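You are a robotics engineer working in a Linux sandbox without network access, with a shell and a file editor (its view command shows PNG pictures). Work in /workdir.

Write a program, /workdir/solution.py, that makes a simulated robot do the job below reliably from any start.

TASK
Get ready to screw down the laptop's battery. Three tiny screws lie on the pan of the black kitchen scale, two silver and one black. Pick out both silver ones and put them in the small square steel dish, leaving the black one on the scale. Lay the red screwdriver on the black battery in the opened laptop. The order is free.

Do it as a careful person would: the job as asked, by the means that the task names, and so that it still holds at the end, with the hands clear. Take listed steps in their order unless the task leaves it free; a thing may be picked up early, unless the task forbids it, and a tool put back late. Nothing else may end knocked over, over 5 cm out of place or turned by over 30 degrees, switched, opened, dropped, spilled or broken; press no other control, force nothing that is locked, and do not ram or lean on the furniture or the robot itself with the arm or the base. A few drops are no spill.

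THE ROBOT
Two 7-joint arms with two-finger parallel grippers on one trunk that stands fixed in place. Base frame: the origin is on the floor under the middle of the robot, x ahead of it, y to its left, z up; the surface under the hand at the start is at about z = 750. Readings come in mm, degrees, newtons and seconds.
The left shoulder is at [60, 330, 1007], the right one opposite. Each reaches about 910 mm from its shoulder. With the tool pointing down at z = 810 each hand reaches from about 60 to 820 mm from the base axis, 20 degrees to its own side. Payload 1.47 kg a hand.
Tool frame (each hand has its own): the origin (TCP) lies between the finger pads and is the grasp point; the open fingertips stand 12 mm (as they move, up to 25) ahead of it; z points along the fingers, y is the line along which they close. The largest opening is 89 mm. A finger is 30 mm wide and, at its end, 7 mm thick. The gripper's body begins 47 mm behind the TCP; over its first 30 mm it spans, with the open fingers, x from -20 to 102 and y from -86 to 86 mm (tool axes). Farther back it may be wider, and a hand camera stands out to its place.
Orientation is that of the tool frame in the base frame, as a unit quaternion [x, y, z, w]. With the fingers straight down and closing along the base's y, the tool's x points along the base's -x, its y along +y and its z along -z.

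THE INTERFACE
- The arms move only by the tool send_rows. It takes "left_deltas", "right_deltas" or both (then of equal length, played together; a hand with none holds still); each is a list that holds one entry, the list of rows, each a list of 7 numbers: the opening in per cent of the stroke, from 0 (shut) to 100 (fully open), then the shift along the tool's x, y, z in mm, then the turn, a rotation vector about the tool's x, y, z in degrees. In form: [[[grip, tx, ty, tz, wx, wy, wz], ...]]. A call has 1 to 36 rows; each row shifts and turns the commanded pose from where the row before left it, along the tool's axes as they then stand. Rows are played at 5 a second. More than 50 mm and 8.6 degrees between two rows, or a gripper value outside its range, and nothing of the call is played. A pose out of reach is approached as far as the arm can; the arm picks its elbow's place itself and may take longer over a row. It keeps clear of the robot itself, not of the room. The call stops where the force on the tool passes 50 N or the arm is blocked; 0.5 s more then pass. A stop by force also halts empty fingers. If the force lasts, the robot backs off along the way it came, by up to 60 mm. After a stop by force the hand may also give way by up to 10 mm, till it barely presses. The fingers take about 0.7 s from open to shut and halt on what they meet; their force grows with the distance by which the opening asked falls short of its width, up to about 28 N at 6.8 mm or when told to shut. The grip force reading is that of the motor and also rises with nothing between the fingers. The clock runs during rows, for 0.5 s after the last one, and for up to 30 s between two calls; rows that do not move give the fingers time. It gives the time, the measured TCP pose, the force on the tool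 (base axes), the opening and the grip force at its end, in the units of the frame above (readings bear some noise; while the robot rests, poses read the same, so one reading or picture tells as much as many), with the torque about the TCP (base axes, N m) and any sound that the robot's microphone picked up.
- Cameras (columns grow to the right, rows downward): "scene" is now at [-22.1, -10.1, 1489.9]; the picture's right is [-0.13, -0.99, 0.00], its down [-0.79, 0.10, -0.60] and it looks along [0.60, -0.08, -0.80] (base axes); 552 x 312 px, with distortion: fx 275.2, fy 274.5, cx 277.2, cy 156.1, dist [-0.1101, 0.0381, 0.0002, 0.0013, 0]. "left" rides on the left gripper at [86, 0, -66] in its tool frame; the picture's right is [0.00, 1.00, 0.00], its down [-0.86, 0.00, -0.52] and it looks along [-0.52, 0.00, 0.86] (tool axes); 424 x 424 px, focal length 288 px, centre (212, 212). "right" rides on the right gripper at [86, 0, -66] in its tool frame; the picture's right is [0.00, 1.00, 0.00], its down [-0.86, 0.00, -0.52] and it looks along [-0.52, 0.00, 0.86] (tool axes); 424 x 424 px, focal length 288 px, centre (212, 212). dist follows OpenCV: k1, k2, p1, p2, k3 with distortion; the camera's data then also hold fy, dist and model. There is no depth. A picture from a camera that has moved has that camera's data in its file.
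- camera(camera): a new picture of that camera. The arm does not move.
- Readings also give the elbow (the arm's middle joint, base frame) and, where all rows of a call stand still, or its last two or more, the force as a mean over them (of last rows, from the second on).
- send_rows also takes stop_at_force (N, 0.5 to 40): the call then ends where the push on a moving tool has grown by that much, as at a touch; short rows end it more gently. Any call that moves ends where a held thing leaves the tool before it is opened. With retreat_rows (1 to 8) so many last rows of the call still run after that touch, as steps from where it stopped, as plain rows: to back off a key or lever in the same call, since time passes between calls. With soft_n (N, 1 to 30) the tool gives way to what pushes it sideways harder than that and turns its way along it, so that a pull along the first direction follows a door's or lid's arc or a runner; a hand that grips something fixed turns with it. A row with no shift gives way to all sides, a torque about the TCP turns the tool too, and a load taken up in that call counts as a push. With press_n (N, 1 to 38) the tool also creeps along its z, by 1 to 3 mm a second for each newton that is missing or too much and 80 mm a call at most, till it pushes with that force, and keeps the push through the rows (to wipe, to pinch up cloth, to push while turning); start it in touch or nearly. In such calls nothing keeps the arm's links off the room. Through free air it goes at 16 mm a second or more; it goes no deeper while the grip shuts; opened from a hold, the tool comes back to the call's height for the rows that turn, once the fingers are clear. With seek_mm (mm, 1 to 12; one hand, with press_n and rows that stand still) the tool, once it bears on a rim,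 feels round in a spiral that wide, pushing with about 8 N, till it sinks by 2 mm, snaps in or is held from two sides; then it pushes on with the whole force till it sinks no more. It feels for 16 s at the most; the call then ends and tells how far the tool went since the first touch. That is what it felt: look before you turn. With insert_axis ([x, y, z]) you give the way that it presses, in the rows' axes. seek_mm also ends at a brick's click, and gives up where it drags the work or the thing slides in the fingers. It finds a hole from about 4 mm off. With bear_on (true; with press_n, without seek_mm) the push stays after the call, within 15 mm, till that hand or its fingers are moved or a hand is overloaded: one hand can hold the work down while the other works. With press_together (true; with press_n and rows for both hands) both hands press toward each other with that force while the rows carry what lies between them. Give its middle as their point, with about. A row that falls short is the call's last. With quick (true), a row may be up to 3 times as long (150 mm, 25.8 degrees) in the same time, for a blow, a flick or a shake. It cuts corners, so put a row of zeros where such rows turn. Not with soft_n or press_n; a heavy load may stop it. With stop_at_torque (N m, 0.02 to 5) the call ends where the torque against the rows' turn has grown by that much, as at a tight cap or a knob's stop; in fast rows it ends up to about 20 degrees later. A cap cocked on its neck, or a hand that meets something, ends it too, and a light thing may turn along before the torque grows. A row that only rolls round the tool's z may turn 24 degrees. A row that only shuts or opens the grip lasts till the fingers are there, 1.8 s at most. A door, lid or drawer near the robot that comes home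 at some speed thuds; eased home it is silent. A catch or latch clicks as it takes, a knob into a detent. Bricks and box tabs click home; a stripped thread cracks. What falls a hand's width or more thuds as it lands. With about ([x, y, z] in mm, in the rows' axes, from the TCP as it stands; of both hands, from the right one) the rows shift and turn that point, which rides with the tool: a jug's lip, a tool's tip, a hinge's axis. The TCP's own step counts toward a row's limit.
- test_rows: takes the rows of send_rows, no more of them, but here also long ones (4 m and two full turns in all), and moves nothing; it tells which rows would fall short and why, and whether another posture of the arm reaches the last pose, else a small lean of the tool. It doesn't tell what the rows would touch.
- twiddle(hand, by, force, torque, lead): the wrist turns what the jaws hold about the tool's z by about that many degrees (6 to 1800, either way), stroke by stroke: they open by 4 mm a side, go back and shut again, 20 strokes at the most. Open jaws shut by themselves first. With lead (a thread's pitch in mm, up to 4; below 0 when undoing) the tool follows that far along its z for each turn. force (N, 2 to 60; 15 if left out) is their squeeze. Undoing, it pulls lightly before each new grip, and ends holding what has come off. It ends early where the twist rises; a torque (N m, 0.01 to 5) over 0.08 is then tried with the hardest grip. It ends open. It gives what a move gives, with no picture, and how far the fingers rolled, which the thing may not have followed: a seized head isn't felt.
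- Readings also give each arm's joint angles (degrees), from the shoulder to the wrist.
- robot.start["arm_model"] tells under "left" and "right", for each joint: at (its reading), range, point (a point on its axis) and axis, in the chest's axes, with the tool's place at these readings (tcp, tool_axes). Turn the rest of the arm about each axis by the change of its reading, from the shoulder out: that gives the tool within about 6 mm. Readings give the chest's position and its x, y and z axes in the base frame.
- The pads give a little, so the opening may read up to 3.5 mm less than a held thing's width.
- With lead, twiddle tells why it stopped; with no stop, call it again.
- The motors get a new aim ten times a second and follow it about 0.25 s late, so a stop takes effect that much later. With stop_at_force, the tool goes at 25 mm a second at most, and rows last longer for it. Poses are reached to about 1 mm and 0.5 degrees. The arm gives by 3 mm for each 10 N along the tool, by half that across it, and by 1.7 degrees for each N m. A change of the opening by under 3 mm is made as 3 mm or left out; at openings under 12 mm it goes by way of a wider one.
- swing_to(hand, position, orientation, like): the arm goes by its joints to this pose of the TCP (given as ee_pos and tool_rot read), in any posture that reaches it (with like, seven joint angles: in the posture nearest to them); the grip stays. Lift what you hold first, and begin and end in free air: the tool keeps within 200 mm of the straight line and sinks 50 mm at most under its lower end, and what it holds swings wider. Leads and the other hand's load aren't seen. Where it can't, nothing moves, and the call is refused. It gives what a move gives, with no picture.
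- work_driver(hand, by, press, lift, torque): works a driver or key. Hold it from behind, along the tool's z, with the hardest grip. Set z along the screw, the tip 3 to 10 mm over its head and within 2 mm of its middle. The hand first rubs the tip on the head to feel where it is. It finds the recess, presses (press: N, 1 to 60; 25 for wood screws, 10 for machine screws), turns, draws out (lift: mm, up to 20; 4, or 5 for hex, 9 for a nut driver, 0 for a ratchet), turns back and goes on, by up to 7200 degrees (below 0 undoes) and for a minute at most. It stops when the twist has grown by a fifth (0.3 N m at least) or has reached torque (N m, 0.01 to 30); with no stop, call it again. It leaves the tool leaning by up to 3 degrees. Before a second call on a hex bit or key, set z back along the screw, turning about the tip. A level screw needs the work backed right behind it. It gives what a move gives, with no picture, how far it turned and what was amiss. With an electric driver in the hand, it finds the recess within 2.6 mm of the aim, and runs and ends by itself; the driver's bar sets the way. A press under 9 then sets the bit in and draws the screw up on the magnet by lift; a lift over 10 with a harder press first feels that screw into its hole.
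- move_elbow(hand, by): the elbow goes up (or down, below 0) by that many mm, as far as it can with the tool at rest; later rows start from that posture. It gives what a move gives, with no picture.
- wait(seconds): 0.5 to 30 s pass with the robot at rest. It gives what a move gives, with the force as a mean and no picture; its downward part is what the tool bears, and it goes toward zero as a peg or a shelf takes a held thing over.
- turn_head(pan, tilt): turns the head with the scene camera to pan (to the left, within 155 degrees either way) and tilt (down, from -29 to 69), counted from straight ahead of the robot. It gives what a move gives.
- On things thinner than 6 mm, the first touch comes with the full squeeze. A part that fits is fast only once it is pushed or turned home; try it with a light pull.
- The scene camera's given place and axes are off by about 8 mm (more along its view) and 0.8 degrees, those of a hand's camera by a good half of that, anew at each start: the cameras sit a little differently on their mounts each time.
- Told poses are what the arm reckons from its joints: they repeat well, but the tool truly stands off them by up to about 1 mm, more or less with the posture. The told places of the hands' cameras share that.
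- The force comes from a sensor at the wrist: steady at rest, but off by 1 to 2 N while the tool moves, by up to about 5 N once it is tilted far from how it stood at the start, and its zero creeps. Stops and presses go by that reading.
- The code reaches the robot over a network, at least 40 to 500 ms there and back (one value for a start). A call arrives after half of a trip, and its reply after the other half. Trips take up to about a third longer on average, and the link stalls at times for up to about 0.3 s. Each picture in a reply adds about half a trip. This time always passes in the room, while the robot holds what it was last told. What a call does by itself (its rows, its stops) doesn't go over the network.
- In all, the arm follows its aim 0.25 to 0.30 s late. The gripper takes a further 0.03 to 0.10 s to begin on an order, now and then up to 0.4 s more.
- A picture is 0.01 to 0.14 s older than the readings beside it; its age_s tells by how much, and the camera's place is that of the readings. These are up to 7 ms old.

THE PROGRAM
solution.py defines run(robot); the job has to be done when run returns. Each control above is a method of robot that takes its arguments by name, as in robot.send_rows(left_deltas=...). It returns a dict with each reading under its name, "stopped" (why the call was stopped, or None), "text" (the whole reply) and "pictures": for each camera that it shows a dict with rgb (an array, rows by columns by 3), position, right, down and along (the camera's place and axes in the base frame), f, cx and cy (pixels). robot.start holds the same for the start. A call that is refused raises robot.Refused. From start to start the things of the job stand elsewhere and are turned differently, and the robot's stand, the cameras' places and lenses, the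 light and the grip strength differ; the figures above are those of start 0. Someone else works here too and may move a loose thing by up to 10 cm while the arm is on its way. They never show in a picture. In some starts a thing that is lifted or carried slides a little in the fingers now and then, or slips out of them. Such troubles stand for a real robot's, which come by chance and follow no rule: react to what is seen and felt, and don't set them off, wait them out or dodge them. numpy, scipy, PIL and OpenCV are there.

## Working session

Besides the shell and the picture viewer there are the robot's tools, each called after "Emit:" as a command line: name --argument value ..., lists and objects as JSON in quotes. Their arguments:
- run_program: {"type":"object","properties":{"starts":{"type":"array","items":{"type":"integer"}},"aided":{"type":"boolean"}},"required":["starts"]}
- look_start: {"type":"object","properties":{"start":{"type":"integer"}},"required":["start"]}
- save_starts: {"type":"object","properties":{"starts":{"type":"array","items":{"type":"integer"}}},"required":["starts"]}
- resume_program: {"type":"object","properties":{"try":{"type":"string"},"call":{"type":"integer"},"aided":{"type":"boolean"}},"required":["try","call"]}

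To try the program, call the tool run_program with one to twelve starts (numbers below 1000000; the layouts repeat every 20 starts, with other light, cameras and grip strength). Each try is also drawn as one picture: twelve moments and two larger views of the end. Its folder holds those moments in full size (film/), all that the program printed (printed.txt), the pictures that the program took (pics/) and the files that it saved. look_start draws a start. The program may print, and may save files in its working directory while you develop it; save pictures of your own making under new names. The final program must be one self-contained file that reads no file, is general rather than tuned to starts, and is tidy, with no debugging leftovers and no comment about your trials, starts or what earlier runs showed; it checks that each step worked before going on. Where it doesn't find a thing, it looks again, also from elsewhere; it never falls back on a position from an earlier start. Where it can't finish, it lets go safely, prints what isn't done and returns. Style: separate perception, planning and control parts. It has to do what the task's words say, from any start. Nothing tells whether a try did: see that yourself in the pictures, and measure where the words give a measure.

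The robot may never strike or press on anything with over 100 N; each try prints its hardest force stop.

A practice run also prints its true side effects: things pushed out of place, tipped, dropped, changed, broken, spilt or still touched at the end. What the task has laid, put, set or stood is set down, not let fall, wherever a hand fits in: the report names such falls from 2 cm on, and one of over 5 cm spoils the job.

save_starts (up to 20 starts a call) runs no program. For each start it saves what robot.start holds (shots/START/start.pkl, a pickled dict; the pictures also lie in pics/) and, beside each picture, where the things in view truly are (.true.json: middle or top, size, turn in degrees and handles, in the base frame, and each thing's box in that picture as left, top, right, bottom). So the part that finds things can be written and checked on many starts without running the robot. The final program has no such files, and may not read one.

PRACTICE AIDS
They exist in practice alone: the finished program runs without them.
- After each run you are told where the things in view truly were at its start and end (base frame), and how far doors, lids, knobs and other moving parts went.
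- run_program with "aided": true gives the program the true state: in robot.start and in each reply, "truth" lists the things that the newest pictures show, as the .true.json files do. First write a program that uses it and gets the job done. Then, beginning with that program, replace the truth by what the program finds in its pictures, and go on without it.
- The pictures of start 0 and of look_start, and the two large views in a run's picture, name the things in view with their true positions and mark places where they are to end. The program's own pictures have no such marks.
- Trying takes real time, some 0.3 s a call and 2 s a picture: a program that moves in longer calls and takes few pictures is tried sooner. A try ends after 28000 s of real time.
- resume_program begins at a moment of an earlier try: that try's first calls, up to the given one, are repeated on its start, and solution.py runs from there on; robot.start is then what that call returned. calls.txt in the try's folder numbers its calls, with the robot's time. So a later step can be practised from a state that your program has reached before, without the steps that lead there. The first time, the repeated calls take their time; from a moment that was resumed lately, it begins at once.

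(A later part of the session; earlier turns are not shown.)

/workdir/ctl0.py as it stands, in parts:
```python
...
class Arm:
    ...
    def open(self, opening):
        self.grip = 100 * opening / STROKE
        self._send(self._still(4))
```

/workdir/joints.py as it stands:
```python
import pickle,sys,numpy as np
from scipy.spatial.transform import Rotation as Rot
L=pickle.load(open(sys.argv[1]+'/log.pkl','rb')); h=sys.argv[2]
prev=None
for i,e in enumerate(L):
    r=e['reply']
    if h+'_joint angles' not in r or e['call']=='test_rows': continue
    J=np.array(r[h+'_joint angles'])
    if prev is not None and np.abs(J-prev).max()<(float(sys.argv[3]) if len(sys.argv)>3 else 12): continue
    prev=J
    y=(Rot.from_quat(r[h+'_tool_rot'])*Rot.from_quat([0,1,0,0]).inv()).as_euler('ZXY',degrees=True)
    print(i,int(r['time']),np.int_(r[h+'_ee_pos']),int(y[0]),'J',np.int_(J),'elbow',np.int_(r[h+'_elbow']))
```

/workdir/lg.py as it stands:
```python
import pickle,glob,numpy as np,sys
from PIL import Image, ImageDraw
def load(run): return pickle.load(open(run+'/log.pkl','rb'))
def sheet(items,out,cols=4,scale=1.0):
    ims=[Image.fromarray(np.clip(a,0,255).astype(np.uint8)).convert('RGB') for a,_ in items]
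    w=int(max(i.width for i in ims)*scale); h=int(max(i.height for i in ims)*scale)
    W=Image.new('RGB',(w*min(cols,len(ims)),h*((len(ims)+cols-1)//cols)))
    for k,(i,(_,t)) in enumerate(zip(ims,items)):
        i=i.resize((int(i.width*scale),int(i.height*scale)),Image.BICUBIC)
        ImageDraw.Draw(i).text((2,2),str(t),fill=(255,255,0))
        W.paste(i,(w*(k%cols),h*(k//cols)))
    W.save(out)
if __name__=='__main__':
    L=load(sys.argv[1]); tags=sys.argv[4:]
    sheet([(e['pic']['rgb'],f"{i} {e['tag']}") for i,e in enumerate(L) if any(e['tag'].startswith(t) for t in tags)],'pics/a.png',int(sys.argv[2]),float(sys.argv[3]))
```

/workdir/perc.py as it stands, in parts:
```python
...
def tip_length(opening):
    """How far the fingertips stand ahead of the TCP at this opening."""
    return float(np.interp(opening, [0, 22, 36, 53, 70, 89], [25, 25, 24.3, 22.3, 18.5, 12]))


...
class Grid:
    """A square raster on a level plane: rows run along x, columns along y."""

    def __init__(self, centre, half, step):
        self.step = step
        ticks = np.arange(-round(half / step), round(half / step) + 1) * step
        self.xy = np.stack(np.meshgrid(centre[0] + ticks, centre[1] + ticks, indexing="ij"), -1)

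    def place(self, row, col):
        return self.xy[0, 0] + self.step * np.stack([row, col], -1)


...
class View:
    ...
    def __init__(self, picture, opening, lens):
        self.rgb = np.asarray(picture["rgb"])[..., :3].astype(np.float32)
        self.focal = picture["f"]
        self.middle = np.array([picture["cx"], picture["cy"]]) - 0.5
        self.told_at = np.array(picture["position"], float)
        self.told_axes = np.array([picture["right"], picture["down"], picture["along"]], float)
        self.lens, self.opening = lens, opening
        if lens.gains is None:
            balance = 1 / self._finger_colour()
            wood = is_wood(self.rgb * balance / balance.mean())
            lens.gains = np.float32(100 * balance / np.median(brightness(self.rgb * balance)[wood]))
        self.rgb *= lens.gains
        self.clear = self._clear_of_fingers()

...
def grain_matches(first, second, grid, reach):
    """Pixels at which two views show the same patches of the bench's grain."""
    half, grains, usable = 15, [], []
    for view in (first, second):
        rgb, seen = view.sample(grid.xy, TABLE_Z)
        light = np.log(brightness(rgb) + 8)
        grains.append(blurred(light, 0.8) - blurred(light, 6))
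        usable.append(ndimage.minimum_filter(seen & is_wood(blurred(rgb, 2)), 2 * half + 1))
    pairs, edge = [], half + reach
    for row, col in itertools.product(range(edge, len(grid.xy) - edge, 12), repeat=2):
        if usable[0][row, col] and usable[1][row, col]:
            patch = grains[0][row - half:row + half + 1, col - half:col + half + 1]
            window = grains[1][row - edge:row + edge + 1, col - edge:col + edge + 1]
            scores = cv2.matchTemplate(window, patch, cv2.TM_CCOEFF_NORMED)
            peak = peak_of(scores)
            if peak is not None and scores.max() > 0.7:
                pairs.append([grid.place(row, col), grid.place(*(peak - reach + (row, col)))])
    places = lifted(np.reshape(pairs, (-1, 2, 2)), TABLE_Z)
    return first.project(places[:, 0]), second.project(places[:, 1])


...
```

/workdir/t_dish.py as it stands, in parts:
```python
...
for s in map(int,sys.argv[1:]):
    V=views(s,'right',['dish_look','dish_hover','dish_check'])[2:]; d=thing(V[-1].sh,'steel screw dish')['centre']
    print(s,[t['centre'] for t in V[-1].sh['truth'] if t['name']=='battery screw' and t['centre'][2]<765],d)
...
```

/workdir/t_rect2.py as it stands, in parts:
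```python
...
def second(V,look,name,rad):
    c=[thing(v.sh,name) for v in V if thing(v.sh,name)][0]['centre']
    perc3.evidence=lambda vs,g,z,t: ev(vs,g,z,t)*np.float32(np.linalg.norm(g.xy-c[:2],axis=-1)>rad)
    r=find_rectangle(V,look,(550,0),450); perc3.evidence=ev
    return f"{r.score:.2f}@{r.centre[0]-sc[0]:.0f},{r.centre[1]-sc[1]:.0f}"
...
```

View /workdir/pics/a.png

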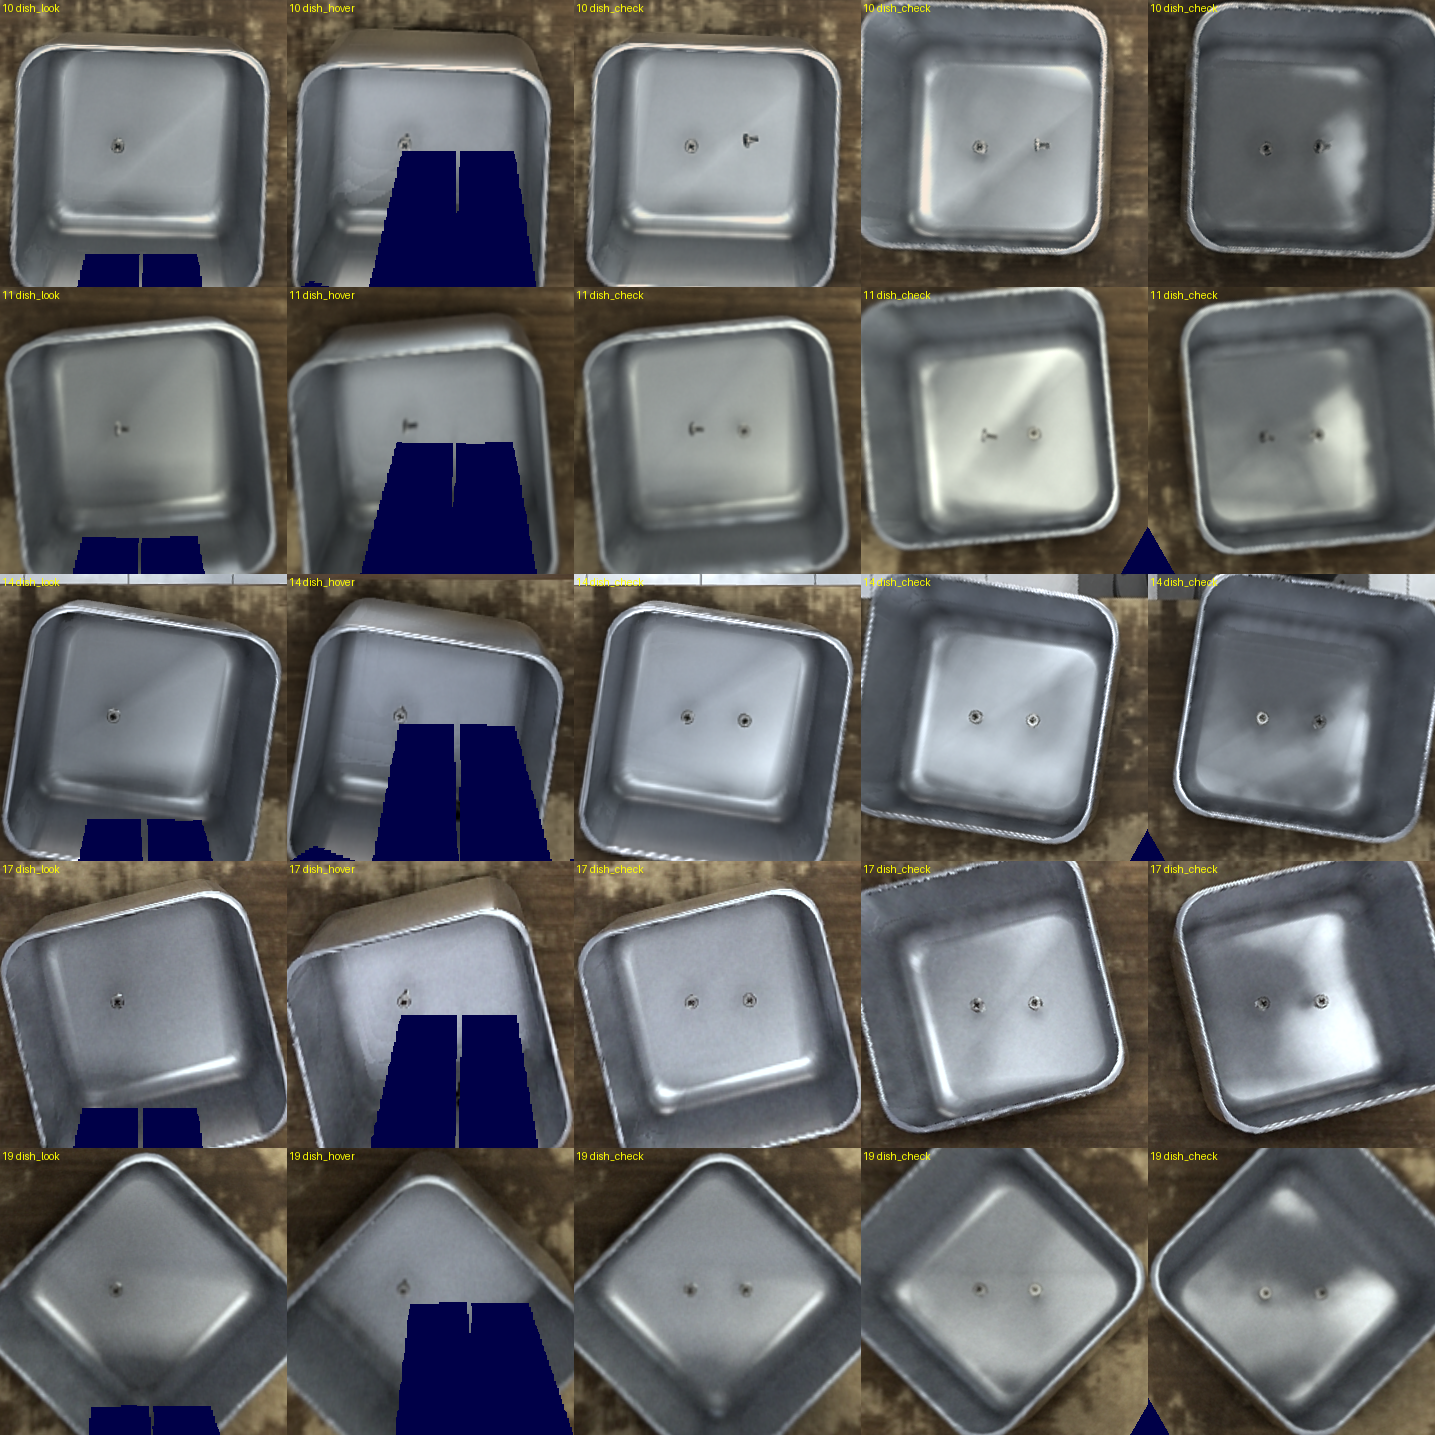

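```bash
cd /workdir; cat events.py; python events.py runs/005_* runs/006_* 2>&1 | cut -c1-170 | head -90; ls runs/006_start10; cat runs/006_start10/printed.txt | head
```

```text
import pickle,sys,numpy as np,re
def events(run,verbose=False):
    L=pickle.load(open(run+'/log.pkl','rb'))
    print('==',run,len(L))
    last={}; n_extra=0
    for i,e in enumerate(L):
        r=e['reply']
        if e['call']=='test_rows': continue
        st=r.get('stopped')
        extra=[l for l in r['text'].split('\n') if not re.match(r'(time|left_|right_|chest|head|taken|left joints|right joints)',l)]
        extra=[l for l in extra if 'changed by as much' not in l]
        if extra:
            n_extra+=1
            if n_extra<6: print('  ',i,e['tag'][:30],extra, r.get('left_ee_pos'),r.get('right_ee_pos'))
        for t in r.get('truth',[]):
            n=t['name']
            if n in ('steel screw dish','kitchen scale','odd black screw','fitted laptop battery') or (n=='red precision screwdriver' and r.get('left_gripper_width',99)>25):
                if n in last and np.linalg.norm(np.subtract(t['centre'],last[n]))>3 and t['centre'][2]<775: print('  ',i,'MOVED',n,last[n],t['centre'],t['yaw'],'hands',r.get('left_ee_pos'),r.get('right_ee_pos'))
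                last[n]=t['centre']
if __name__=='__main__':
    for r in sys.argv[1:]: events(r)
== runs/005_start0 189
   67 move<<module> ['right hand out of reach, approached as far as the arm can: row 10 (row 10: joint 1, 7 at its end (1 is at the shoulder); short by 1.0 mm and 4.0 deg
   68 move<<module> ['right hand out of reach, approached as far as the arm can: row 1 (row 1: joint 1, 7 at its end (1 is at the shoulder); short by 1.0 mm and 7.0 degre
   69 move<<module> ['right hand out of reach, approached as far as the arm can: row 1 (row 1: joint 1, 7 at its end (1 is at the shoulder); short by 1.0 mm and 7.0 degre
   70 move<<module> ['right hand out of reach, approached as far as the arm can: row 1 (row 1: joint 1, 7 at its end (1 is at the shoulder); short by 1.0 mm and 7.0 degre
   72 move<<module> ['right hand out of reach, approached as far as the arm can: row 1 (row 1: joint 1, 7 at its end (1 is at the shoulder); short by 1.0 mm and 7.0 degre
   162 MOVED kitchen scale [427.0, -46.0, 776.0] [428.0, -50.0, 759.0] -89.0 hands [399.9, 350.3, 1048.5] [465.2, -216.9, 827.9]
   162 MOVED odd black screw [399.0, -34.0, 784.0] [407.0, -42.0, 770.0] -111.0 hands [399.9, 350.3, 1048.5] [465.2, -216.9, 827.9]
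== runs/005_start1 188
   65 move<<module> ['right hand out of reach, approached as far as the arm can: row 9 (row 9: joint 1, 7 at its end (1 is at the shoulder); short by 1.0 mm and 7.0 degre
   66 move<<module> ['right hand out of reach, approached as far as the arm can: row 1 (row 1: joint 1, 7 at its end (1 is at the shoulder); short by 1.0 mm and 7.0 degre
   67 move<<module> ['right hand out of reach, approached as far as the arm can: row 1 (row 1: joint 1, 7 at its end (1 is at the shoulder); short by 1.0 mm and 7.0 degre
   68 move<<module> ['right hand out of reach, approached as far as the arm can: row 1 (row 1: joint 1, 7 at its end (1 is at the shoulder); short by 1.0 mm and 7.0 degre
   70 move<<module> ['right hand out of reach, approached as far as the arm can: row 1 (row 1: joint 1, 7 at its end (1 is at the shoulder); short by 0.0 mm and 7.0 degre
   158 MOVED kitchen scale [480.0, 0.0, 759.0] [475.0, 3.0, 759.0] -89.0 hands [400.7, 349.9, 1050.3] [572.9, -74.3, 814.7]
== runs/005_start2 205
   47 move<<module> ['right hand out of reach, approached as far as the arm can: row 15 (row 15: joint 1 at its end (1 is at the shoulder); short by 2.0 mm and 8.0 degree
   48 move<<module> ['right hand out of reach, approached as far as the arm can: row 2 (row 2: joint 1 at its end (1 is at the shoulder); short by 2.0 mm and 5.0 degrees)
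   68 move<<module> ['right hand out of reach, approached as far as the arm can: row 8 (row 8: joint 1, 7 at its end (1 is at the shoulder); short by 1.0 mm and 6.0 degre
   69 move<<module> ['right hand out of reach, approached as far as the arm can: row 1 (row 1: joint 1, 7 at its end (1 is at the shoulder); short by 1.0 mm and 7.0 degre
   70 move<<module> ['right hand out of reach, approached as far as the arm can: row 1 (row 1: joint 1, 7 at its end (1 is at the shoulder); short by 1.0 mm and 7.0 degre
   166 MOVED odd black screw [508.0, 0.0, 771.0] [498.0, 13.0, 770.0] -109.0 hands [400.6, 350.6, 1049.5] [485.2, -77.6, 790.1]
   166 MOVED kitchen scale [530.0, 0.0, 759.0] [521.0, 15.0, 759.0] -82.0 hands [400.6, 350.6, 1049.5] [485.2, -77.6, 790.1]
== runs/005_start3 170
   65 move<<module> ['right hand out of reach, approached as far as the arm can: row 15 (row 15: joint 7 at its end (1 is at the shoulder); short by 0.0 mm and 8.0 degree
   66 move<<module> ['right hand out of reach, approached as far as the arm can: row 1 (row 1: joint 7 at its end (1 is at the shoulder); short by 0.0 mm and 7.0 degrees)
   67 move<<module> ['right hand out of reach, approached as far as the arm can: row 1 (row 1: joint 7 at its end (1 is at the shoulder); short by 0.0 mm and 7.0 degrees)
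   69 move<<module> ['right hand out of reach, approached as far as the arm can: row 1 (row 1: joint 7 at its end (1 is at the shoulder); short by 1.0 mm and 7.0 degrees)
   70 move<<module> ['right hand out of reach, approached as far as the arm can: row 1 (row 1: joint 7 at its end (1 is at the shoulder); short by 1.0 mm and 7.0 degrees)
== runs/005_start4 115
   65 move<<module> ['right hand out of reach, approached as far as the arm can: row 17 (row 17: joint 7 at its end (1 is at the shoulder); short by 0.0 mm and 6.0 degree
   66 move<<module> ['right hand out of reach, approached as far as the arm can: row 1 (row 1: joint 7 at its end (1 is at the shoulder); short by 0.0 mm and 7.0 degrees)
   67 move<<module> ['right hand out of reach, approached as far as the arm can: row 1 (row 1: joint 7 at its end (1 is at the shoulder); short by 0.0 mm and 7.0 degrees)
   69 move<<module> ['right hand out of reach, approached as far as the arm can: row 1 (row 1: joint 7 at its end (1 is at the shoulder); short by 2.0 mm and 7.0 degrees)
   70 move<<module> ['right hand out of reach, approached as far as the arm can: row 1 (row 1: joint 7 at its end (1 is at the shoulder); short by 2.0 mm and 7.0 degrees)
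== runs/005_start5 118
   67 move<<module> ['right hand out of reach, approached as far as the arm can: row 18 (row 18: joint 7 at its end (1 is at the shoulder); short by 2.0 mm and 8.0 degree
   68 move<<module> ['right hand out of reach, approached as far as the arm can: row 1 (row 1: joint 7 at its end (1 is at the shoulder); short by 0.0 mm and 8.0 degrees)
   69 move<<module> ['right hand out of reach, approached as far as the arm can: row 1 (row 1: joint 7 at its end (1 is at the shoulder); short by 0.0 mm and 7.0 degrees)
   71 move<<module> ['right hand out of reach, approached as far as the arm can: row 1 (row 1: joint 7 at its end (1 is at the shoulder); short by 2.0 mm and 7.0 degrees)
   72 move<<module> ['right hand out of reach, approached as far as the arm can: row 1 (row 1: joint 7 at its end (1 is at the shoulder); short by 2.0 mm and 7.0 degrees)
== runs/005_start6 170
   65 move<<module> ['right hand out of reach, approached as far as the arm can: row 16 (row 16: joint 7 at its end (1 is at the shoulder); short by 0.0 mm and 7.0 degree
   66 move<<module> ['right hand out of reach, approached as far as the arm can: row 1 (row 1: joint 7 at its end (1 is at the shoulder); short by 0.0 mm and 7.0 degrees)
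   67 move<<module> ['right hand out of reach, approached as far as the arm can: row 1 (row 1: joint 7 at its end (1 is at the shoulder); short by 0.0 mm and 7.0 degrees)
   69 move<<module> ['right hand out of reach, approached as far as the arm can: row 1 (row 1: joint 7 at its end (1 is at the shoulder); short by 2.0 mm and 7.0 degrees)
   70 move<<module> ['right hand out of reach, approached as far as the arm can: row 1 (row 1: joint 7 at its end (1 is at the shoulder); short by 2.0 mm and 7.0 degrees)
== runs/005_start7 170
   65 move<<module> ['right hand out of reach, approached as far as the arm can: row 15 (row 15: joint 7 at its end (1 is at the shoulder); short by 0.0 mm and 3.0 degree
   66 move<<module> ['right hand out of reach, approached as far as the arm can: row 1 (row 1: joint 7 at its end (1 is at the shoulder); short by 0.0 mm and 8.0 degrees)
   67 move<<module> ['right hand out of reach, approached as far as the arm can: row 1 (row 1: joint 7 at its end (1 is at the shoulder); short by 0.0 mm and 7.0 degrees)
   69 move<<module> ['right hand out of reach, approached as far as the arm can: row 1 (row 1: joint 7 at its end (1 is at the shoulder); short by 2.0 mm and 7.0 degrees)
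   70 move<<module> ['right hand out of reach, approached as far as the arm can: row 1 (row 1: joint 7 at its end (1 is at the shoulder); short by 2.0 mm and 7.0 degrees)
== runs/005_start8 116
   66 move<<module> ['right hand out of reach, approached as far as the arm can: row 18 (row 18: joint 7 at its end (1 is at the shoulder); short by 0.0 mm and 6.0 degree
   67 move<<module> ['right hand out of reach, approached as far as the arm can: row 1 (row 1: joint 7 at its end (1 is at the shoulder); short by 0.0 mm and 7.0 degrees)
   68 move<<module> ['right hand out of reach, approached as far as the arm can: row 1 (row 1: joint 7 at its end (1 is at the shoulder); short by 0.0 mm and 7.0 degrees)
   70 move<<module> ['right hand out of reach, approached as far as the arm can: row 1 (row 1: joint 7 at its end (1 is at the shoulder); short by 2.0 mm and 7.0 degrees)
   71 move<<module> ['right hand out of reach, approached as far as the arm can: row 1 (row 1: joint 7 at its end (1 is at the shoulder); short by 2.0 mm and 7.0 degrees)
== runs/005_start9 159
   65 move<<module> ['right hand out of reach, approached as far as the arm can: row 15 (row 15: joint 7 at its end (1 is at the shoulder); short by 0.0 mm and 6.0 degree
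   66 move<<module> ['right hand out of reach, approached as far as the arm can: row 1 (row 1: joint 7 at its end (1 is at the shoulder); short by 0.0 mm and 7.0 degrees)
   67 move<<module> ['right hand out of reach, approached as far as the arm can: row 1 (row 1: joint 7 at its end (1 is at the shoulder); short by 0.0 mm and 7.0 degrees)
   69 move<<module> ['right hand out of reach, approached as far as the arm can: row 1 (row 1: joint 7 at its end (1 is at the shoulder); short by 1.0 mm and 7.0 degrees)
   70 move<<module> ['right hand out of reach, approached as far as the arm can: row 1 (row 1: joint 7 at its end (1 is at the shoulder); short by 1.0 mm and 7.0 degrees)
   81 MOVED steel screw dish [562.0, -337.0, 765.0] [567.0, -412.0, 765.0] 123.0 hands [399.4, 349.2, 1049.4] [563.7, -348.6, 803.9]
   101 MOVED steel screw dish [567.0, -413.0, 765.0] [571.0, -477.0, 765.0] 122.0 hands [399.3, 349.3, 1049.4] [567.7, -413.7, 804.4]
== runs/006_start10 102
== runs/006_start11 102
== runs/006_start12 101
== runs/006_start13 103
== runs/006_start14 102
== runs/006_start15 102
== runs/006_start16 101
== runs/006_start17 102
== runs/006_start18 46
   43 move<<module> ['right hand out of reach, approached as far as the arm can: row 6 (row 6: joint 1 at its end (1 is at the shoulder); short by 7.0 mm and 3.0 degrees)
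   44 move<<module> ['right hand out of reach, approached as far as the arm can: row 1 (row 1: joint 1 at its end (1 is at the shoulder); short by 6.0 mm and 3.0 degrees)
   45 move<<module> ['right hand out of reach, approached as far as the arm can: row 1 (row 1: joint 1 at its end (1 is at the shoulder); short by 6.0 mm and 2.0 degrees)
== runs/006_start19 103
calls.txt
film
film.png
log.pkl
pics
printed.txt
solution.py
```

```bash
cd /workdir; python - <<'E'
import pickle,glob,numpy as np
for f in glob.glob('runs/00[234]*/printed.txt'):
    t=open(f).read()
    i=t.find('in reach'); j=t.find('would fall')
    if i>=0: print(f,repr(t[max(0,i-150):i+200]))
    if j>=0: print(f,repr(t[max(0,j-150):j+400]))
for s in range(10,20):
    L=pickle.load(open(f'runs/006_start{s}/log.pkl','rb')); out=[]
    for e in L:
        if e['call']=='send_rows' and 'stop_at_force' in e['args']:
            h='left' if 'left_deltas' in e['args'] else 'right'; r=e['reply']
            out.append(f"{h[0]}{r[h+'_ee_pos'][2]:.1f}{'*' if r['stopped'] else ''}")
            if r['stopped']: st=r['stopped']
    print(s,out,L[-1]['reply']['time'])
print(st); print(L[5]['reply'].keys())
E
python joints.py runs/006_start13 left | head -30
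```

```text
runs/004_start1/printed.txt "dles': [[903.0, 254.0, 894.0]], 'moves': 'slides', 'axis': [0.0, -1.0, 0.0], 'now': 0.0, 'shut_open': [0.0, 105.0]}], 'pictures': {}}\n15 every row is in reach {'stopped': None, 'every row is in reach': '', 'truth': [{'name': 'steel screw dish', 'centre': [495.0, -390.0, 765.0], 'size': [75.0, 75.0, 30.0], 'yaw': -178.0, 'tilt': 0, 'foot_top_z': [75"
runs/004_start1/printed.txt "d [('steel scr', [495.0, -390.0, 765.0], -178.0), ('red preci', [674.0, 174.0, 796.0], -94.0), ('kitchen s', [480.0, 0.0, 759.0], -90.0)]\n0 left hand would fall short: row 3, 4 (row 3: joint 1 at its end (1 is at the shoulder); short by 16.0 mm and 0.0 degrees; no clear posture reaches the last pose from here; it does with the tool turned by [-2.0, -30.0, 0.0] degrees about the base axes) {'stopped': None, 'left hand would fall short': 'row 3, 4 (row 3: joint 1 at its end (1 is at the shoulder); short by 16.0 mm and 0.0 degrees; no clear postur"
runs/004_start2/printed.txt "dles': [[953.0, 254.0, 894.0]], 'moves': 'slides', 'axis': [0.0, -1.0, 0.0], 'now': 0.0, 'shut_open': [0.0, 105.0]}], 'pictures': {}}\n20 every row is in reach {'stopped': None, 'every row is in reach': '', 'truth': [{'name': 'steel screw dish', 'centre': [552.0, -148.0, 765.0], 'size': [75.0, 75.0, 30.0], 'yaw': 164.0, 'tilt': 0, 'foot_top_z': [750"
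runs/004_start2/printed.txt "ld [('steel scr', [552.0, -148.0, 765.0], 164.0), ('red preci', [725.0, 174.0, 796.0], -94.0), ('kitchen s', [530.0, 0.0, 759.0], -90.0)]\n0 left hand would fall short: row 2, 3, 4 (row 2: the arm is stretched; short by 22.0 mm and 0.0 degrees; no clear posture reaches the last pose from here) {'stopped': None, 'left hand would fall short': 'row 2, 3, 4 (row 2: the arm is stretched; short by 22.0 mm and 0.0 degrees; no clear posture reaches the last pose from here)', 'truth': [{'name': 'steel screw dish', 'centre': [552.0, -148.0, 765.0], 'size'"
10 ['l778.3', 'l796.7*', 'r793.3*', 'r778.5*', 'r793.6*', 'r780.4*'] 157.3
11 ['l778.6', 'l795.2*', 'r795.0*', 'r780.8*', 'r794.3*', 'r780.6*'] 169.9
12 ['l778.3', 'l793.9*', 'r793.2*', 'r778.7*', 'r792.9*', 'r779.6*'] 154.2
13 ['l778.1', 'l794.6*', 'r793.2*', 'r779.8*', 'r793.3*', 'r778.9*'] 171.8
14 ['l778.4', 'l795.5*', 'r793.4*', 'r780.1*', 'r793.2*', 'r780.1*'] 173.3
15 ['l777.9', 'l794.3*', 'r793.0*', 'r778.8*', 'r793.4*', 'r779.8*'] 158.4
16 ['l778.5', 'l794.0*', 'r792.9*', 'r778.9*', 'r792.9*', 'r779.8*'] 189.7
17 ['l778.3', 'l794.7*', 'r793.9*', 'r780.6*', 'r793.6*', 'r780.4*'] 195.1
18 ['l777.6', 'l796.1*'] 83.7
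19 ['l778.5', 'l795.7*', 'r793.2*', 'r780.1*', 'r793.3*', 'r780.1*'] 146.7
stopped in row 8 (right hand): the force on the tool changed by as much as was asked; the commanded pose now lies on the row's line, as far along as the tool got
dict_keys(['stopped', 'text', 'taken', 'truth', 'pictures'])
0 0 [ 376  109 1083] 0 J [  60  -19  -21  116   -7   82 -138] elbow [  50  383 1299]
2 3 [ 470  200 1050] 0 J [  54  -11  -33  113   -6   76 -156] elbow [  73  360 1303]
8 9 [ 469  199 1000] 60 J [ 47  -9 -27 120  -4  68 -98] elbow [  74  349 1303]
12 15 [470 200 950] 119 J [ 41  -6 -23 126  -3  59 -40] elbow [  83  337 1304]
15 24 [625  79 940] 0 J [  34   31  -14   79    7   70 -160] elbow [ 229  231 1231]
17 27 [674 174 860] 86 J [ 34  41 -27  81  20  62 -91] elbow [ 262  222 1198]
27 41 [740  50 812] 85 J [ 35  60 -23  56  20  56 -79] elbow [ 299  186 1111]
34 53 [624  80 940] 0 J [  32   30  -12   79    6   70 -159] elbow [ 228  234 1232]
36 56 [ 399  349 1049] 0 J [  25  -30  -22  129  -11   79 -172] elbow [ -26  393 1284]
```

```bash
cd /workdir; cat > core.py <<'E'
"""Lays the red screwdriver on the laptop's battery and moves the two silver screws to the dish.

The left hand does the screwdriver, the right hand the screws. Each hand first calibrates its
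camera on the grain of the bench and then finds things in top views computed from its pictures.
Lengths are in mm and angles in degrees, in the robot's base frame.
"""
import itertools
from dataclasses import dataclass
from typing import Callable

import cv2
import numpy as np
from scipy import ndimage
from scipy.optimize import least_squares
from scipy.spatial.transform import Rotation

# ======================================================================================
# Measures of the robot and of the things
# ======================================================================================

STROKE = 89.0
FINGER_WIDTH, FINGER_THICKNESS = 30.0, 8.0
CAMERA_AT = np.array([86.5, 0.0, -66.4])
CAMERA_AXES = np.array([[0, 1, 0], [-0.856, 0, -0.517], [-0.517, 0, 0.856]])
SHOULDERS = {"left": np.array([60.0, 330.0]), "right": np.array([60.0, -330.0])}

BENCH_Z = 750.0
PAN_Z = BENCH_Z + 18
DISH_FLOOR_Z, DISH_RIM_Z = BENCH_Z + 4, BENCH_Z + 30
BATTERY_Z = BENCH_Z + 17
LAPTOP_SIZE = (314.0, 218.0)
SCREW_HEIGHT, SCREW_RADIUS = 5.0, 2.5
BUTTON_RADIUS = 13.0
HANDLE_RADIUS, DRIVER_LENGTH = 10.5, 155.0


def tip_length(opening):
    """How far the fingertips stand ahead of the TCP at this opening."""
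    return float(np.interp(opening, [0, 22, 36, 53, 70, 89], [25, 25, 24.3, 22.3, 18.5, 12]))


def heading(yaw):
    return np.array([np.cos(np.radians(yaw)), np.sin(np.radians(yaw))])


def at_height(xy, z):
    xy = np.asarray(xy, float)
    return np.concatenate([xy, np.full(xy.shape[:-1] + (1,), z)], -1)


def distance(a, b):
    return np.linalg.norm(np.subtract(a, b), axis=-1)


def tool_rotation(yaw, lean=0.0):
    """Fingers down, their width along the heading yaw, then leant about that heading."""
    return Rotation.from_euler("ZX", [yaw, -lean], degrees=True) * Rotation.from_quat([0, 1, 0, 0])


@dataclass
class Rectangle:
    """A level rectangle whose first side runs along the heading yaw."""
    centre: np.ndarray
    yaw: float
    size: tuple = (0.0, 0.0)
    score: float = 0.0

    def local(self, xy):
        return (xy - self.centre) @ np.array([heading(self.yaw), heading(self.yaw + 90)]).T

    def outside(self, xy, corner=0.0):
        """Distance from the outline, its corners rounded by that radius; below zero within it."""
        beyond = np.abs(self.local(xy)) - np.array(self.size) / 2 + corner
        return np.linalg.norm(np.maximum(beyond, 0), axis=-1) + np.minimum(beyond.max(-1), 0) - corner


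class Grid:
    """A square raster on a level plane: rows run along x, columns along y."""

    def __init__(self, centre, half, step):
        self.step = step
        ticks = np.arange(-round(half / step), round(half / step) + 1) * step
        self.xy = np.stack(np.meshgrid(centre[0] + ticks, centre[1] + ticks, indexing="ij"), -1)

    def place(self, cells):
        return self.xy[0, 0] + self.step * np.asarray(cells)

    def disc(self, radius):
        size = 2 * round(radius / self.step) + 1
        return cv2.getStructuringElement(cv2.MORPH_ELLIPSE, (size, size))

    def grown(self, mask, by):
        return cv2.dilate(np.uint8(mask), self.disc(by)) > 0


# ======================================================================================
# Perception: cameras
# ======================================================================================

def ramp(value, zero, one):
    return np.clip((value - zero) / (one - zero), 0, 1)


def blurred(image, sigma):
    return cv2.GaussianBlur(np.float32(image), (0, 0), sigma)


def brightness(rgb):
    return rgb.mean(-1)


def lightness(rgb):
    return np.log(brightness(rgb) + 10)


def darkness(rgb):
    return -lightness(rgb)


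def warmth(rgb):
    return np.log((rgb[..., 0] + 4) / (rgb[..., 2] + 4))


def redness(rgb):
    return np.log((rgb[..., 0] + 4) / (rgb[..., 1] + 4))


def wooden(rgb):
    return ramp(warmth(rgb), 0.1, 0.26) * ramp(redness(rgb), 0.6, 0.45)


def grey(rgb):
    return ramp(warmth(rgb), 0.26, 0.1) * ramp(warmth(rgb), -0.42, -0.28)


def black(rgb):
    return grey(rgb) * ramp(brightness(rgb), 62, 42)


class Lens:
    """What is learnt about a hand camera: its colour gains and how it sits off its mount."""

    def __init__(self):
        self.gains = None
        self.mount = np.zeros(6)


class View:
    """A picture of a hand camera, balanced so that the fingers are grey and the bench is at 100."""

    def __init__(self, picture, opening, lens):
        self.rgb = np.asarray(picture["rgb"])[..., :3].astype(np.float32)
        self.focal = picture["f"]
        self.middle = np.array([picture["cx"], picture["cy"]]) - 0.5
        self.told_at = np.array(picture["position"], float)
        self.told_axes = np.array([picture["right"], picture["down"], picture["along"]], float)
        self.opening, self.lens = opening, lens
        if lens.gains is None:
            lens.gains = self._colour_gains()
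        self.rgb *= lens.gains
        self.clear = self._clear_of_fingers()

    def pose(self, mount=None):
        mount = self.lens.mount if mount is None else mount
        turn = Rotation.from_rotvec(mount[3:], degrees=True).as_matrix()
        return self.told_at + mount[:3] @ self.told_axes, turn @ self.told_axes

    def project(self, points):
        at, axes = self.pose()
        local = (points - at) @ axes.T
        return local[..., :2] / np.maximum(local[..., 2:], 1.0) * self.focal + self.middle

    def on_plane(self, pixels, z, mount=None):
        at, axes = self.pose(mount)
        rays = at_height((pixels - self.middle) / self.focal, 1.0) @ axes
        return at[:2] + rays[..., :2] * (z - at[2]) / rays[..., 2:]

    def top_view(self, grid, z):
        """Colours of the grid's cells on the level plane z, and which cells are in sight."""
        pixels = np.float32(np.clip(self.project(at_height(grid.xy, z)), -10, 5000))
        colours = cv2.remap(self.rgb, pixels, None, cv2.INTER_LINEAR, borderMode=cv2.BORDER_REPLICATE)
        return colours, cv2.remap(self.clear, pixels, None, cv2.INTER_NEAREST) > 0

    def _outline_of(self, tool_points):
        points = self.told_at + (np.array(tool_points) - CAMERA_AT) @ CAMERA_AXES.T @ self.told_axes
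        return cv2.convexHull(np.int32(self.project(points)))

    def _colour_gains(self):
        pads, tip = np.zeros(self.rgb.shape[:2], np.uint8), tip_length(self.opening)
        for side in (-1, 1):
            pad = [(x, side * self.opening / 2, z) for x in (-7, 9) for z in (tip - 12, tip - 35)]
            cv2.fillConvexPoly(pads, self._outline_of(pad), 1)
        finger = np.median(self.rgb[pads > 0], 0) + 1
        balance = finger.mean() / finger
        balanced = self.rgb * balance
        bench = balanced[wooden(balanced) > 0.5]
        return np.float32(balance * 100 / np.median(brightness(bench if len(bench) > 2000 else balanced)))

    def _clear_of_fingers(self):
        clear = np.zeros(self.rgb.shape[:2], np.uint8)
        clear[2:-20, 2:-2] = 1
        inner, tip = self.opening / 2, tip_length(self.opening)
        finger = [(y, z) for y in (inner - 1.5, inner + 13) for z in (tip + 2, tip - 50)]
        linkage = [(inner, tip - 38), (inner + 24, tip - 30), (inner, -45), (80, -45)]
        for side, part in itertools.product((-1, 1), (finger, linkage)):
            corners = [(x, side * y, z) for x in (-18, 18) for y, z in part]
            cv2.fillConvexPoly(clear, self._outline_of(corners), 0)
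        return clear


def best_cell(scores):
    return np.array(np.unravel_index(np.argmax(scores), scores.shape))


def fine_peak(scores):
    """The highest score's cell, to a fraction of a cell; None if it lies on the border."""
    row, col = best_cell(scores)
    if not (0 < row < scores.shape[0] - 1 and 0 < col < scores.shape[1] - 1):
        return None
    lines = scores[row - 1:row + 2, col], scores[row, col - 1:col + 2]
    return np.array([row, col]) + [0.5 * (a - c) / min(a - 2 * b + c, -1e-9) for a, b, c in lines]


def grain_matches(first, second, grid, reach):
    """Pixels at which two views show the same patches of the bench's grain."""
    half, grains, usable = 15, [], True
    for view in (first, second):
        rgb, seen = view.top_view(grid, BENCH_Z)
        grains.append(blurred(lightness(rgb), 0.8) - blurred(lightness(rgb), 6))
        usable = usable & ndimage.minimum_filter(seen & (wooden(blurred(rgb, 2)) > 0.5), 2 * half + 1)
    pairs, edge = [], half + reach
    for row, col in itertools.product(range(edge, len(grid.xy) - edge, 12), repeat=2):
        if usable[row, col]:
            patch = grains[0][row - half:row + half + 1, col - half:col + half + 1]
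            window = grains[1][row - edge:row + edge + 1, col - edge:col + edge + 1]
            scores = cv2.matchTemplate(window, patch, cv2.TM_CCOEFF_NORMED)
            peak = fine_peak(scores)
            if peak is not None and scores.max() > 0.7:
                pairs.append([(row, col), peak - reach + (row, col)])
    places = at_height(grid.place(np.reshape(pairs, (-1, 2, 2))), BENCH_Z)
    return first.project(places[:, 0]), second.project(places[:, 1])


def calibrate(views):
    """Sets the camera's mount error so that its views agree on the bench; tells if they then do."""
    lens, grid = views[0].lens, Grid(np.mean([view.told_at for view in views], 0), 260, 1.0)
    usual_error = np.array([4, 4, 6, 0.4, 0.4, 0.4])

    def gaps(mount, matches):
        return np.concatenate([a.on_plane(p, BENCH_Z, mount) - b.on_plane(q, BENCH_Z, mount)
                               for a, b, p, q in matches])

    def misfit(mount, matches, weights):
        return np.concatenate([(gaps(mount, matches) * weights[:, None]).ravel(), mount / usual_error])

    for reach, tolerances in ((24, (20, 8, 3, 1.5)), (5, (1.5, 1))):
        matches = [(a, b, *grain_matches(a, b, grid, reach)) for a, b in itertools.combinations(views, 2)]
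        shares = np.concatenate([np.full(len(p), 8 / np.sqrt(len(p) + 20)) for _, _, p, _ in matches])
        for tolerance in tolerances:
            weights = shares / np.hypot(1, distance(gaps(lens.mount, matches), 0) / tolerance)
            lens.mount = least_squares(misfit, lens.mount, args=(matches, weights)).x
    agreeing = distance(gaps(lens.mount, matches), 0) < 1.5
    return agreeing.sum() >= max(60, 0.6 * len(agreeing))


# ======================================================================================
# Perception: the scale, the dish, the battery and the screwdriver
# ======================================================================================

@dataclass
class Shape:
    """A thing with a rectangular top, told by the colours within its outline and around it."""
    name: str
    size: tuple
    corner: float
    top: float
    border: float
    within: Callable
    around: Callable
    least_score: float


SCALE = Shape("scale", (220, 170), 16, PAN_Z, 14,
              lambda rgb: grey(rgb) * (1 - 0.7 * ramp(brightness(rgb), 70, 110)), wooden, 0.5)
DISH = Shape("dish", (75, 75), 13, DISH_RIM_Z, 10,
             lambda rgb: grey(rgb) * ramp(brightness(rgb), 25, 60), wooden, 0.56)
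BATTERY = Shape("battery", (264, 108), 3, BATTERY_Z, 12,
                black, lambda rgb: (1 - black(rgb)) * (1 - wooden(rgb)), 0.35)


def evidence(views, grid, z, test):
    """How well each cell passes a colour test in the views that show it: -1 to 1, or 0 if unseen."""
    total = count = 0
    for view in views:
        rgb, seen = view.top_view(grid, z)
        total, count = total + seen * (2 * test(blurred(rgb, 0.7)) - 1), count + seen
    return np.float32(total / np.maximum(count, 1))


def fit_shape(views, shape, near, reach):
    """The rectangle that looks most like the shape within reach of a place."""
    radius = np.hypot(*shape.size) / 2 + shape.border + 4
    coarse = min(shape.size) / 30
    yaws = np.arange(0.0, 90 if shape.size[0] == shape.size[1] else 180, 5)
    for step, span in ((coarse, reach), (1.0, 2 * coarse + 2)):
        grid, stamp = Grid(near, radius + span, step), Grid((0, 0), radius, step)
        maps = [evidence(views, grid, shape.top, test) for test in (shape.within, shape.around)]
        fits = []
        for yaw in yaws:
            outside = Rectangle(np.zeros(2), yaw, shape.size).outside(stamp.xy, shape.corner)
            body = ramp(outside, step / 2, -step / 2)
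            parts = (body * np.where(outside > -shape.border, 3, 1),
                     (1 - body) * ramp(outside, shape.border + step, shape.border))
            scores = np.mean([cv2.matchTemplate(image, np.float32(part / part.sum()), cv2.TM_CCORR)
                              for image, part in zip(maps, parts)], 0)
            fits.append(Rectangle(grid.place(best_cell(scores) + len(stamp.xy) // 2), yaw, shape.size,
                                  float(scores.max())))
        best = max(fits, key=lambda fit: fit.score)
        near, yaws = best.centre, best.yaw + np.arange(-5.0, 6)
    return best


def find_shape(views, shape, near, reach):
    fit = fit_shape(views, shape, near, reach)
    return fit if fit.score > shape.least_score else None


def red_bodies(view, near, reach, z):
    """The solid red things in a view; the score is the red share of each one's hull."""
    grid = Grid(near, reach + 60, 1.0)
    rgb, seen = view.top_view(grid, z)
    rgb = blurred(rgb, 0.7)
    red = seen & (redness(rgb) > 0.6) & (warmth(rgb) - redness(rgb) < 0.3)
    red = cv2.morphologyEx(np.uint8(red), cv2.MORPH_OPEN, grid.disc(1))
    groups, _ = ndimage.label(grid.grown(red, 12))
    bodies = []
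    for group in np.unique(groups[cv2.erode(red, grid.disc(6)) > 0]):
        cells = np.argwhere((groups == group) & (red > 0))
        hull = cv2.moments(cv2.convexHull(np.int32(cells)))
        yaw = np.degrees(np.arctan2(2 * hull["mu11"], hull["mu20"] - hull["mu02"]) / 2)
        body = Rectangle(grid.place(np.array([hull["m10"], hull["m01"]]) / hull["m00"]), yaw)
        body.size, body.score = np.ptp(body.local(grid.place(cells)), axis=0), len(cells) / hull["m00"]
        bodies.append(body)
    return bodies


def find_handle(views, near, reach, z):
    """The screwdriver's red handle, from the view in which its size fits best; None if in none."""
    def misfit(body):
        return max(abs(body.size[0] - 99) / 16, abs(body.size[1] - 2 * HANDLE_RADIUS) / 16)

    bodies = [body for view in views for body in red_bodies(view, near, reach, z)]
    return min((body for body in bodies if misfit(body) < 1 and 0.42 < body.score < 0.85),
               key=misfit, default=None)


def handle_is_under(view, handle, z):
    """Whether what the fingers leave in sight of the handle still lies on its line."""
    offsets = [np.abs(handle.local(body.centre)) for body in red_bodies(view, handle.centre, 30, z)]
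    return any(along < 38 and across < 2.5 for along, across in offsets)


def battery_is_under(view, battery):
    grid = Grid(battery.centre, 140, 1.5)
    votes = evidence([view], grid, BATTERY_Z, black)[battery.outside(grid.xy) < -4]
    return (votes > 0).sum() > (votes < 0).sum()


# ======================================================================================
# Perception: screws
# ======================================================================================

def specks(view, grid, z, quality):
    """Contrast of whatever is small and stands out in a quality, on the plane z; NaN if unseen."""
    rgb, seen = view.top_view(grid, z)
    contrast = cv2.morphologyEx(blurred(quality(rgb), 0.4 / grid.step), cv2.MORPH_TOPHAT, grid.disc(4))
    return np.where(seen, contrast, np.nan)


def over_a_head(contrast, grid):
    """The mean over a screw head's disc, around each cell."""
    head = np.float32(grid.disc(SCREW_RADIUS))
    seen = ndimage.minimum_filter(np.isfinite(contrast), len(head))
    return np.where(seen, cv2.filter2D(np.float32(np.nan_to_num(contrast)), -1, head / head.sum()), np.nan)


def ranked(maps, share):
    """Per cell, that quantile over the views that show it; 0 where fewer than two do."""
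    count = np.isfinite(maps).sum(0)
    rank = np.int64(share * np.maximum(count - 1, 0) + 0.5)
    return np.where(count > 1, np.take_along_axis(np.sort(maps, 0), rank[None], 0)[0], 0)


def agreed_specks(views, grid, z, quality):
    """Specks that most views show at the same place; glare and reflections shift between views."""
    return ranked([over_a_head(specks(view, grid, z, quality), grid) for view in views], 0.3)


def peaks(scores, grid, least, most=6):
    """The places of the highest separate scores above the least, best first."""
    places = []
    while len(places) < most and scores.max() > least:
        places.append(grid.place(best_cell(scores)))
        scores = scores * (distance(grid.xy, places[-1]) > 7)
    return places


@dataclass
class Pan:
    """Places on the scale: silver screws on the bare pan, the black screw, buttons and lettering."""
    silver: list
    black: list
    buttons: list
    lettering: list


def flat_marks(views, grid, pan):
    """Masks of the large bright marks on the pan, the largest, which is the display, first."""
    shades = [np.where(seen, brightness(rgb), np.nan) for rgb, seen in (v.top_view(grid, PAN_Z) for v in views)]
    darkest = ranked(shades, 0.0)
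    bright = pan & (darkest > 1.7 * np.median(darkest[pan]))
    groups, count = ndimage.label(grid.grown(bright, 3))
    marks = [groups == group for group in range(1, count + 1)]
    return sorted((mark for mark in marks if np.ptp(grid.xy[mark], axis=0).max() > 22), key=np.sum, reverse=True)


def read_pan(views, scale):
    grid = Grid(scale.centre, np.hypot(*scale.size) / 2, 0.5)
    outside = scale.outside(grid.xy, SCALE.corner)
    marks = flat_marks(views, grid, outside < -6)
    marked = grid.grown(np.any(marks + [outside > np.inf], 0), 2)
    along = scale.local(grid.xy)[..., 0]
    controls = np.abs(along - along[marks[0]].mean()) < 14 if marks else marked
    shine = agreed_specks(views, grid, PAN_Z + SCREW_HEIGHT, lightness) * (outside < -1) * ~marked
    silver = peaks(shine * ~controls, grid, 0.33)
    bare = (outside < -10) & ~grid.grown(marked | controls | (shine > 0.33), 6)
    shade = agreed_specks(views, grid, PAN_Z + SCREW_HEIGHT - 1, darkness) * bare
    return Pan(silver, peaks(shade, grid, 0.05, most=1), peaks(shine * controls, grid, 0.3, most=2),
               [grid.xy[mark].mean(0) for mark in marks[1:]])


def heads_over_lettering(views, lettering):
    """Places near lettering that are bright at head height where the flat print is not, best first."""
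    grid = Grid(lettering, 36, 0.4)
    flat = ranked([specks(view, grid, PAN_Z, lightness) for view in views], 0.0)
    flat = cv2.dilate(np.float32(flat), grid.disc(0.8))
    raised = []
    for view in views:
        behind = view.on_plane(view.project(at_height(grid.xy, PAN_Z + SCREW_HEIGHT)), PAN_Z)
        rows, cols = np.moveaxis(np.float32((behind - grid.xy[0, 0]) / grid.step), -1, 0)
        printed = cv2.remap(flat, cols, rows, cv2.INTER_LINEAR)
        unexplained = np.maximum(specks(view, grid, PAN_Z + SCREW_HEIGHT, lightness) - printed, 0)
        raised.append(np.nan_to_num(over_a_head(unexplained, grid)))
    return peaks(np.mean(raised, 0) * grid.grown(flat > 0.4, 7), grid, 0.15)


def screw_in_view(view, expected, z):
    """Where one view shows a silver screw close to the expected place; None if there is none."""
    grid = Grid(expected, 14, 0.4)
    shine = np.nan_to_num(over_a_head(specks(view, grid, z, lightness), grid))
    found = peaks(shine * (distance(grid.xy, expected) < 5), grid, 0.2, most=1)
    in_glare = np.median(brightness(view.top_view(grid, z)[0])[distance(grid.xy, expected) < 7]) > 120
    return found[0] if found else expected if in_glare else None


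def screws_in_dish(views, dish):
    grid = Grid(dish.centre, 50, 0.4)
    shade = agreed_specks(views, grid, DISH_FLOOR_Z + SCREW_HEIGHT - 1, darkness)
    return peaks(shade * (dish.outside(grid.xy, 20) < -12), grid, 0.08)


def screws_on_bench(views, near, scale, dish):
    """Grey specks on the bare wood around a place."""
    grid = Grid(near, 110, 0.5)
    z = BENCH_Z + SCREW_RADIUS
    steel = agreed_specks(views, grid, z, lambda rgb: ramp(warmth(rgb), 0.35, 0.0))
    bare = blurred(evidence(views, grid, z, wooden), 6 / grid.step) > 0.3
    return peaks(steel * bare * (scale.outside(grid.xy) > 3) * (dish.outside(grid.xy) > 3), grid, 0.3)


# ======================================================================================
# Planning
# ======================================================================================

SCREW_OPENING, SCREW_RELEASE = 22.0, 13.0
HANDLE_OPENING = 30.0
HANDLE_DEPTH = 17.0
SAFE_Z = 1020.0
CARRY_Z = DISH_RIM_Z + 36
WORKSPACE_MIDDLE, WORKSPACE_REACH = np.array([550.0, -50.0]), 480.0

# Viewpoints as (x, y, z, yaw): the first group of a hand is its usual survey, the others widen it.
SURVEYS = {
    "left": [[(530, 100, 1010, 20), (600, 190, 970, 60), (560, 120, 950, 130), (540, 150, 960, 230)],
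             [(520, -40, 1020, 20), (620, 40, 1000, 90), (480, 260, 1040, 120), (420, 60, 1020, 200)]],
    "right": [[(450, -300, 1000, -40), (500, -170, 970, -150), (440, -150, 990, -270)],
              [(480, -450, 1020, -90), (560, -300, 1020, -200), (520, 0, 1020, -240), (400, -20, 1020, -60)]],
}
RESTS = {"left": ((400, 340, 1050), 90), "right": ((400, -330, 1050), -90)}


def bearing(hand, xy):
    x, y = np.asarray(xy[:2]) - SHOULDERS[hand]
    return np.degrees(np.arctan2(y, x))


def easy_yaw(hand, xy):
    """The yaw at which the last wrist joint stands in the middle of its range."""
    return bearing(hand, xy) + (180 if hand == "left" else -180)


def nearest_yaw(hand, xy, yaw, symmetry):
    """Of the yaws that differ from this one by the symmetry, the easiest on the wrist."""
    middle = easy_yaw(hand, xy)
    return middle + (yaw - middle + symmetry / 2) % symmetry - symmetry / 2


def easy_posture(hand, xy, yaw):
    """Joint angles with the elbow up and the arm in one upright plane."""
    side = 1 if hand == "left" else -1
    return [-side * bearing(hand, xy), 10, 0, 105, 0, 65, side * (yaw - easy_yaw(hand, xy))]


def viewpoints_around(hand, xy, z, count, beyond=0.0):
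    """Viewpoints that look at one place from evenly spread sides."""
    turns = (np.arange(count) - (count - 1) / 2) * min(120, 250 / (count - 1))
    return [(*(xy + beyond * heading(yaw)), z, yaw) for yaw in easy_yaw(hand, xy) + turns]


def handle_height(handle, battery):
    """Height of the handle's axis: it lies either on the laptop or on the bench."""
    on_laptop = battery.outside(handle.centre) < 12
    return (BATTERY_Z if on_laptop else BENCH_Z + 1) + HANDLE_RADIUS


def lies_on_battery(handle, battery):
    ends = handle.centre + np.outer([-0.5, 0.5], DRIVER_LENGTH * heading(handle.yaw))
    return battery.outside(ends).max() < -5


def outline_points(rectangle):
    grid = Grid(rectangle.centre, np.hypot(*rectangle.size) / 2 + 4, 2.0)
    return list(grid.xy[np.abs(rectangle.outside(grid.xy)) < 1.5])


def finger_clearance(xy, yaw, opening, obstacles):
    """The gap between the fingers' footprint and the nearest obstacle, given as (x, y, radius)."""
    footprint = Rectangle(xy, yaw, (FINGER_WIDTH, opening + 2 * FINGER_THICKNESS))
    obstacles = np.reshape(obstacles, (-1, 3))
    return np.min(footprint.outside(obstacles[:, :2]) - obstacles[:, 2], initial=np.inf)


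def plan_screw_grasp(hand, screw, obstacles):
    """The fingers' offset from the screw and their yaw, for the most room from the obstacles."""
    def merit(choice):
        turn, slide = choice
        yaw = easy_yaw(hand, screw) + turn
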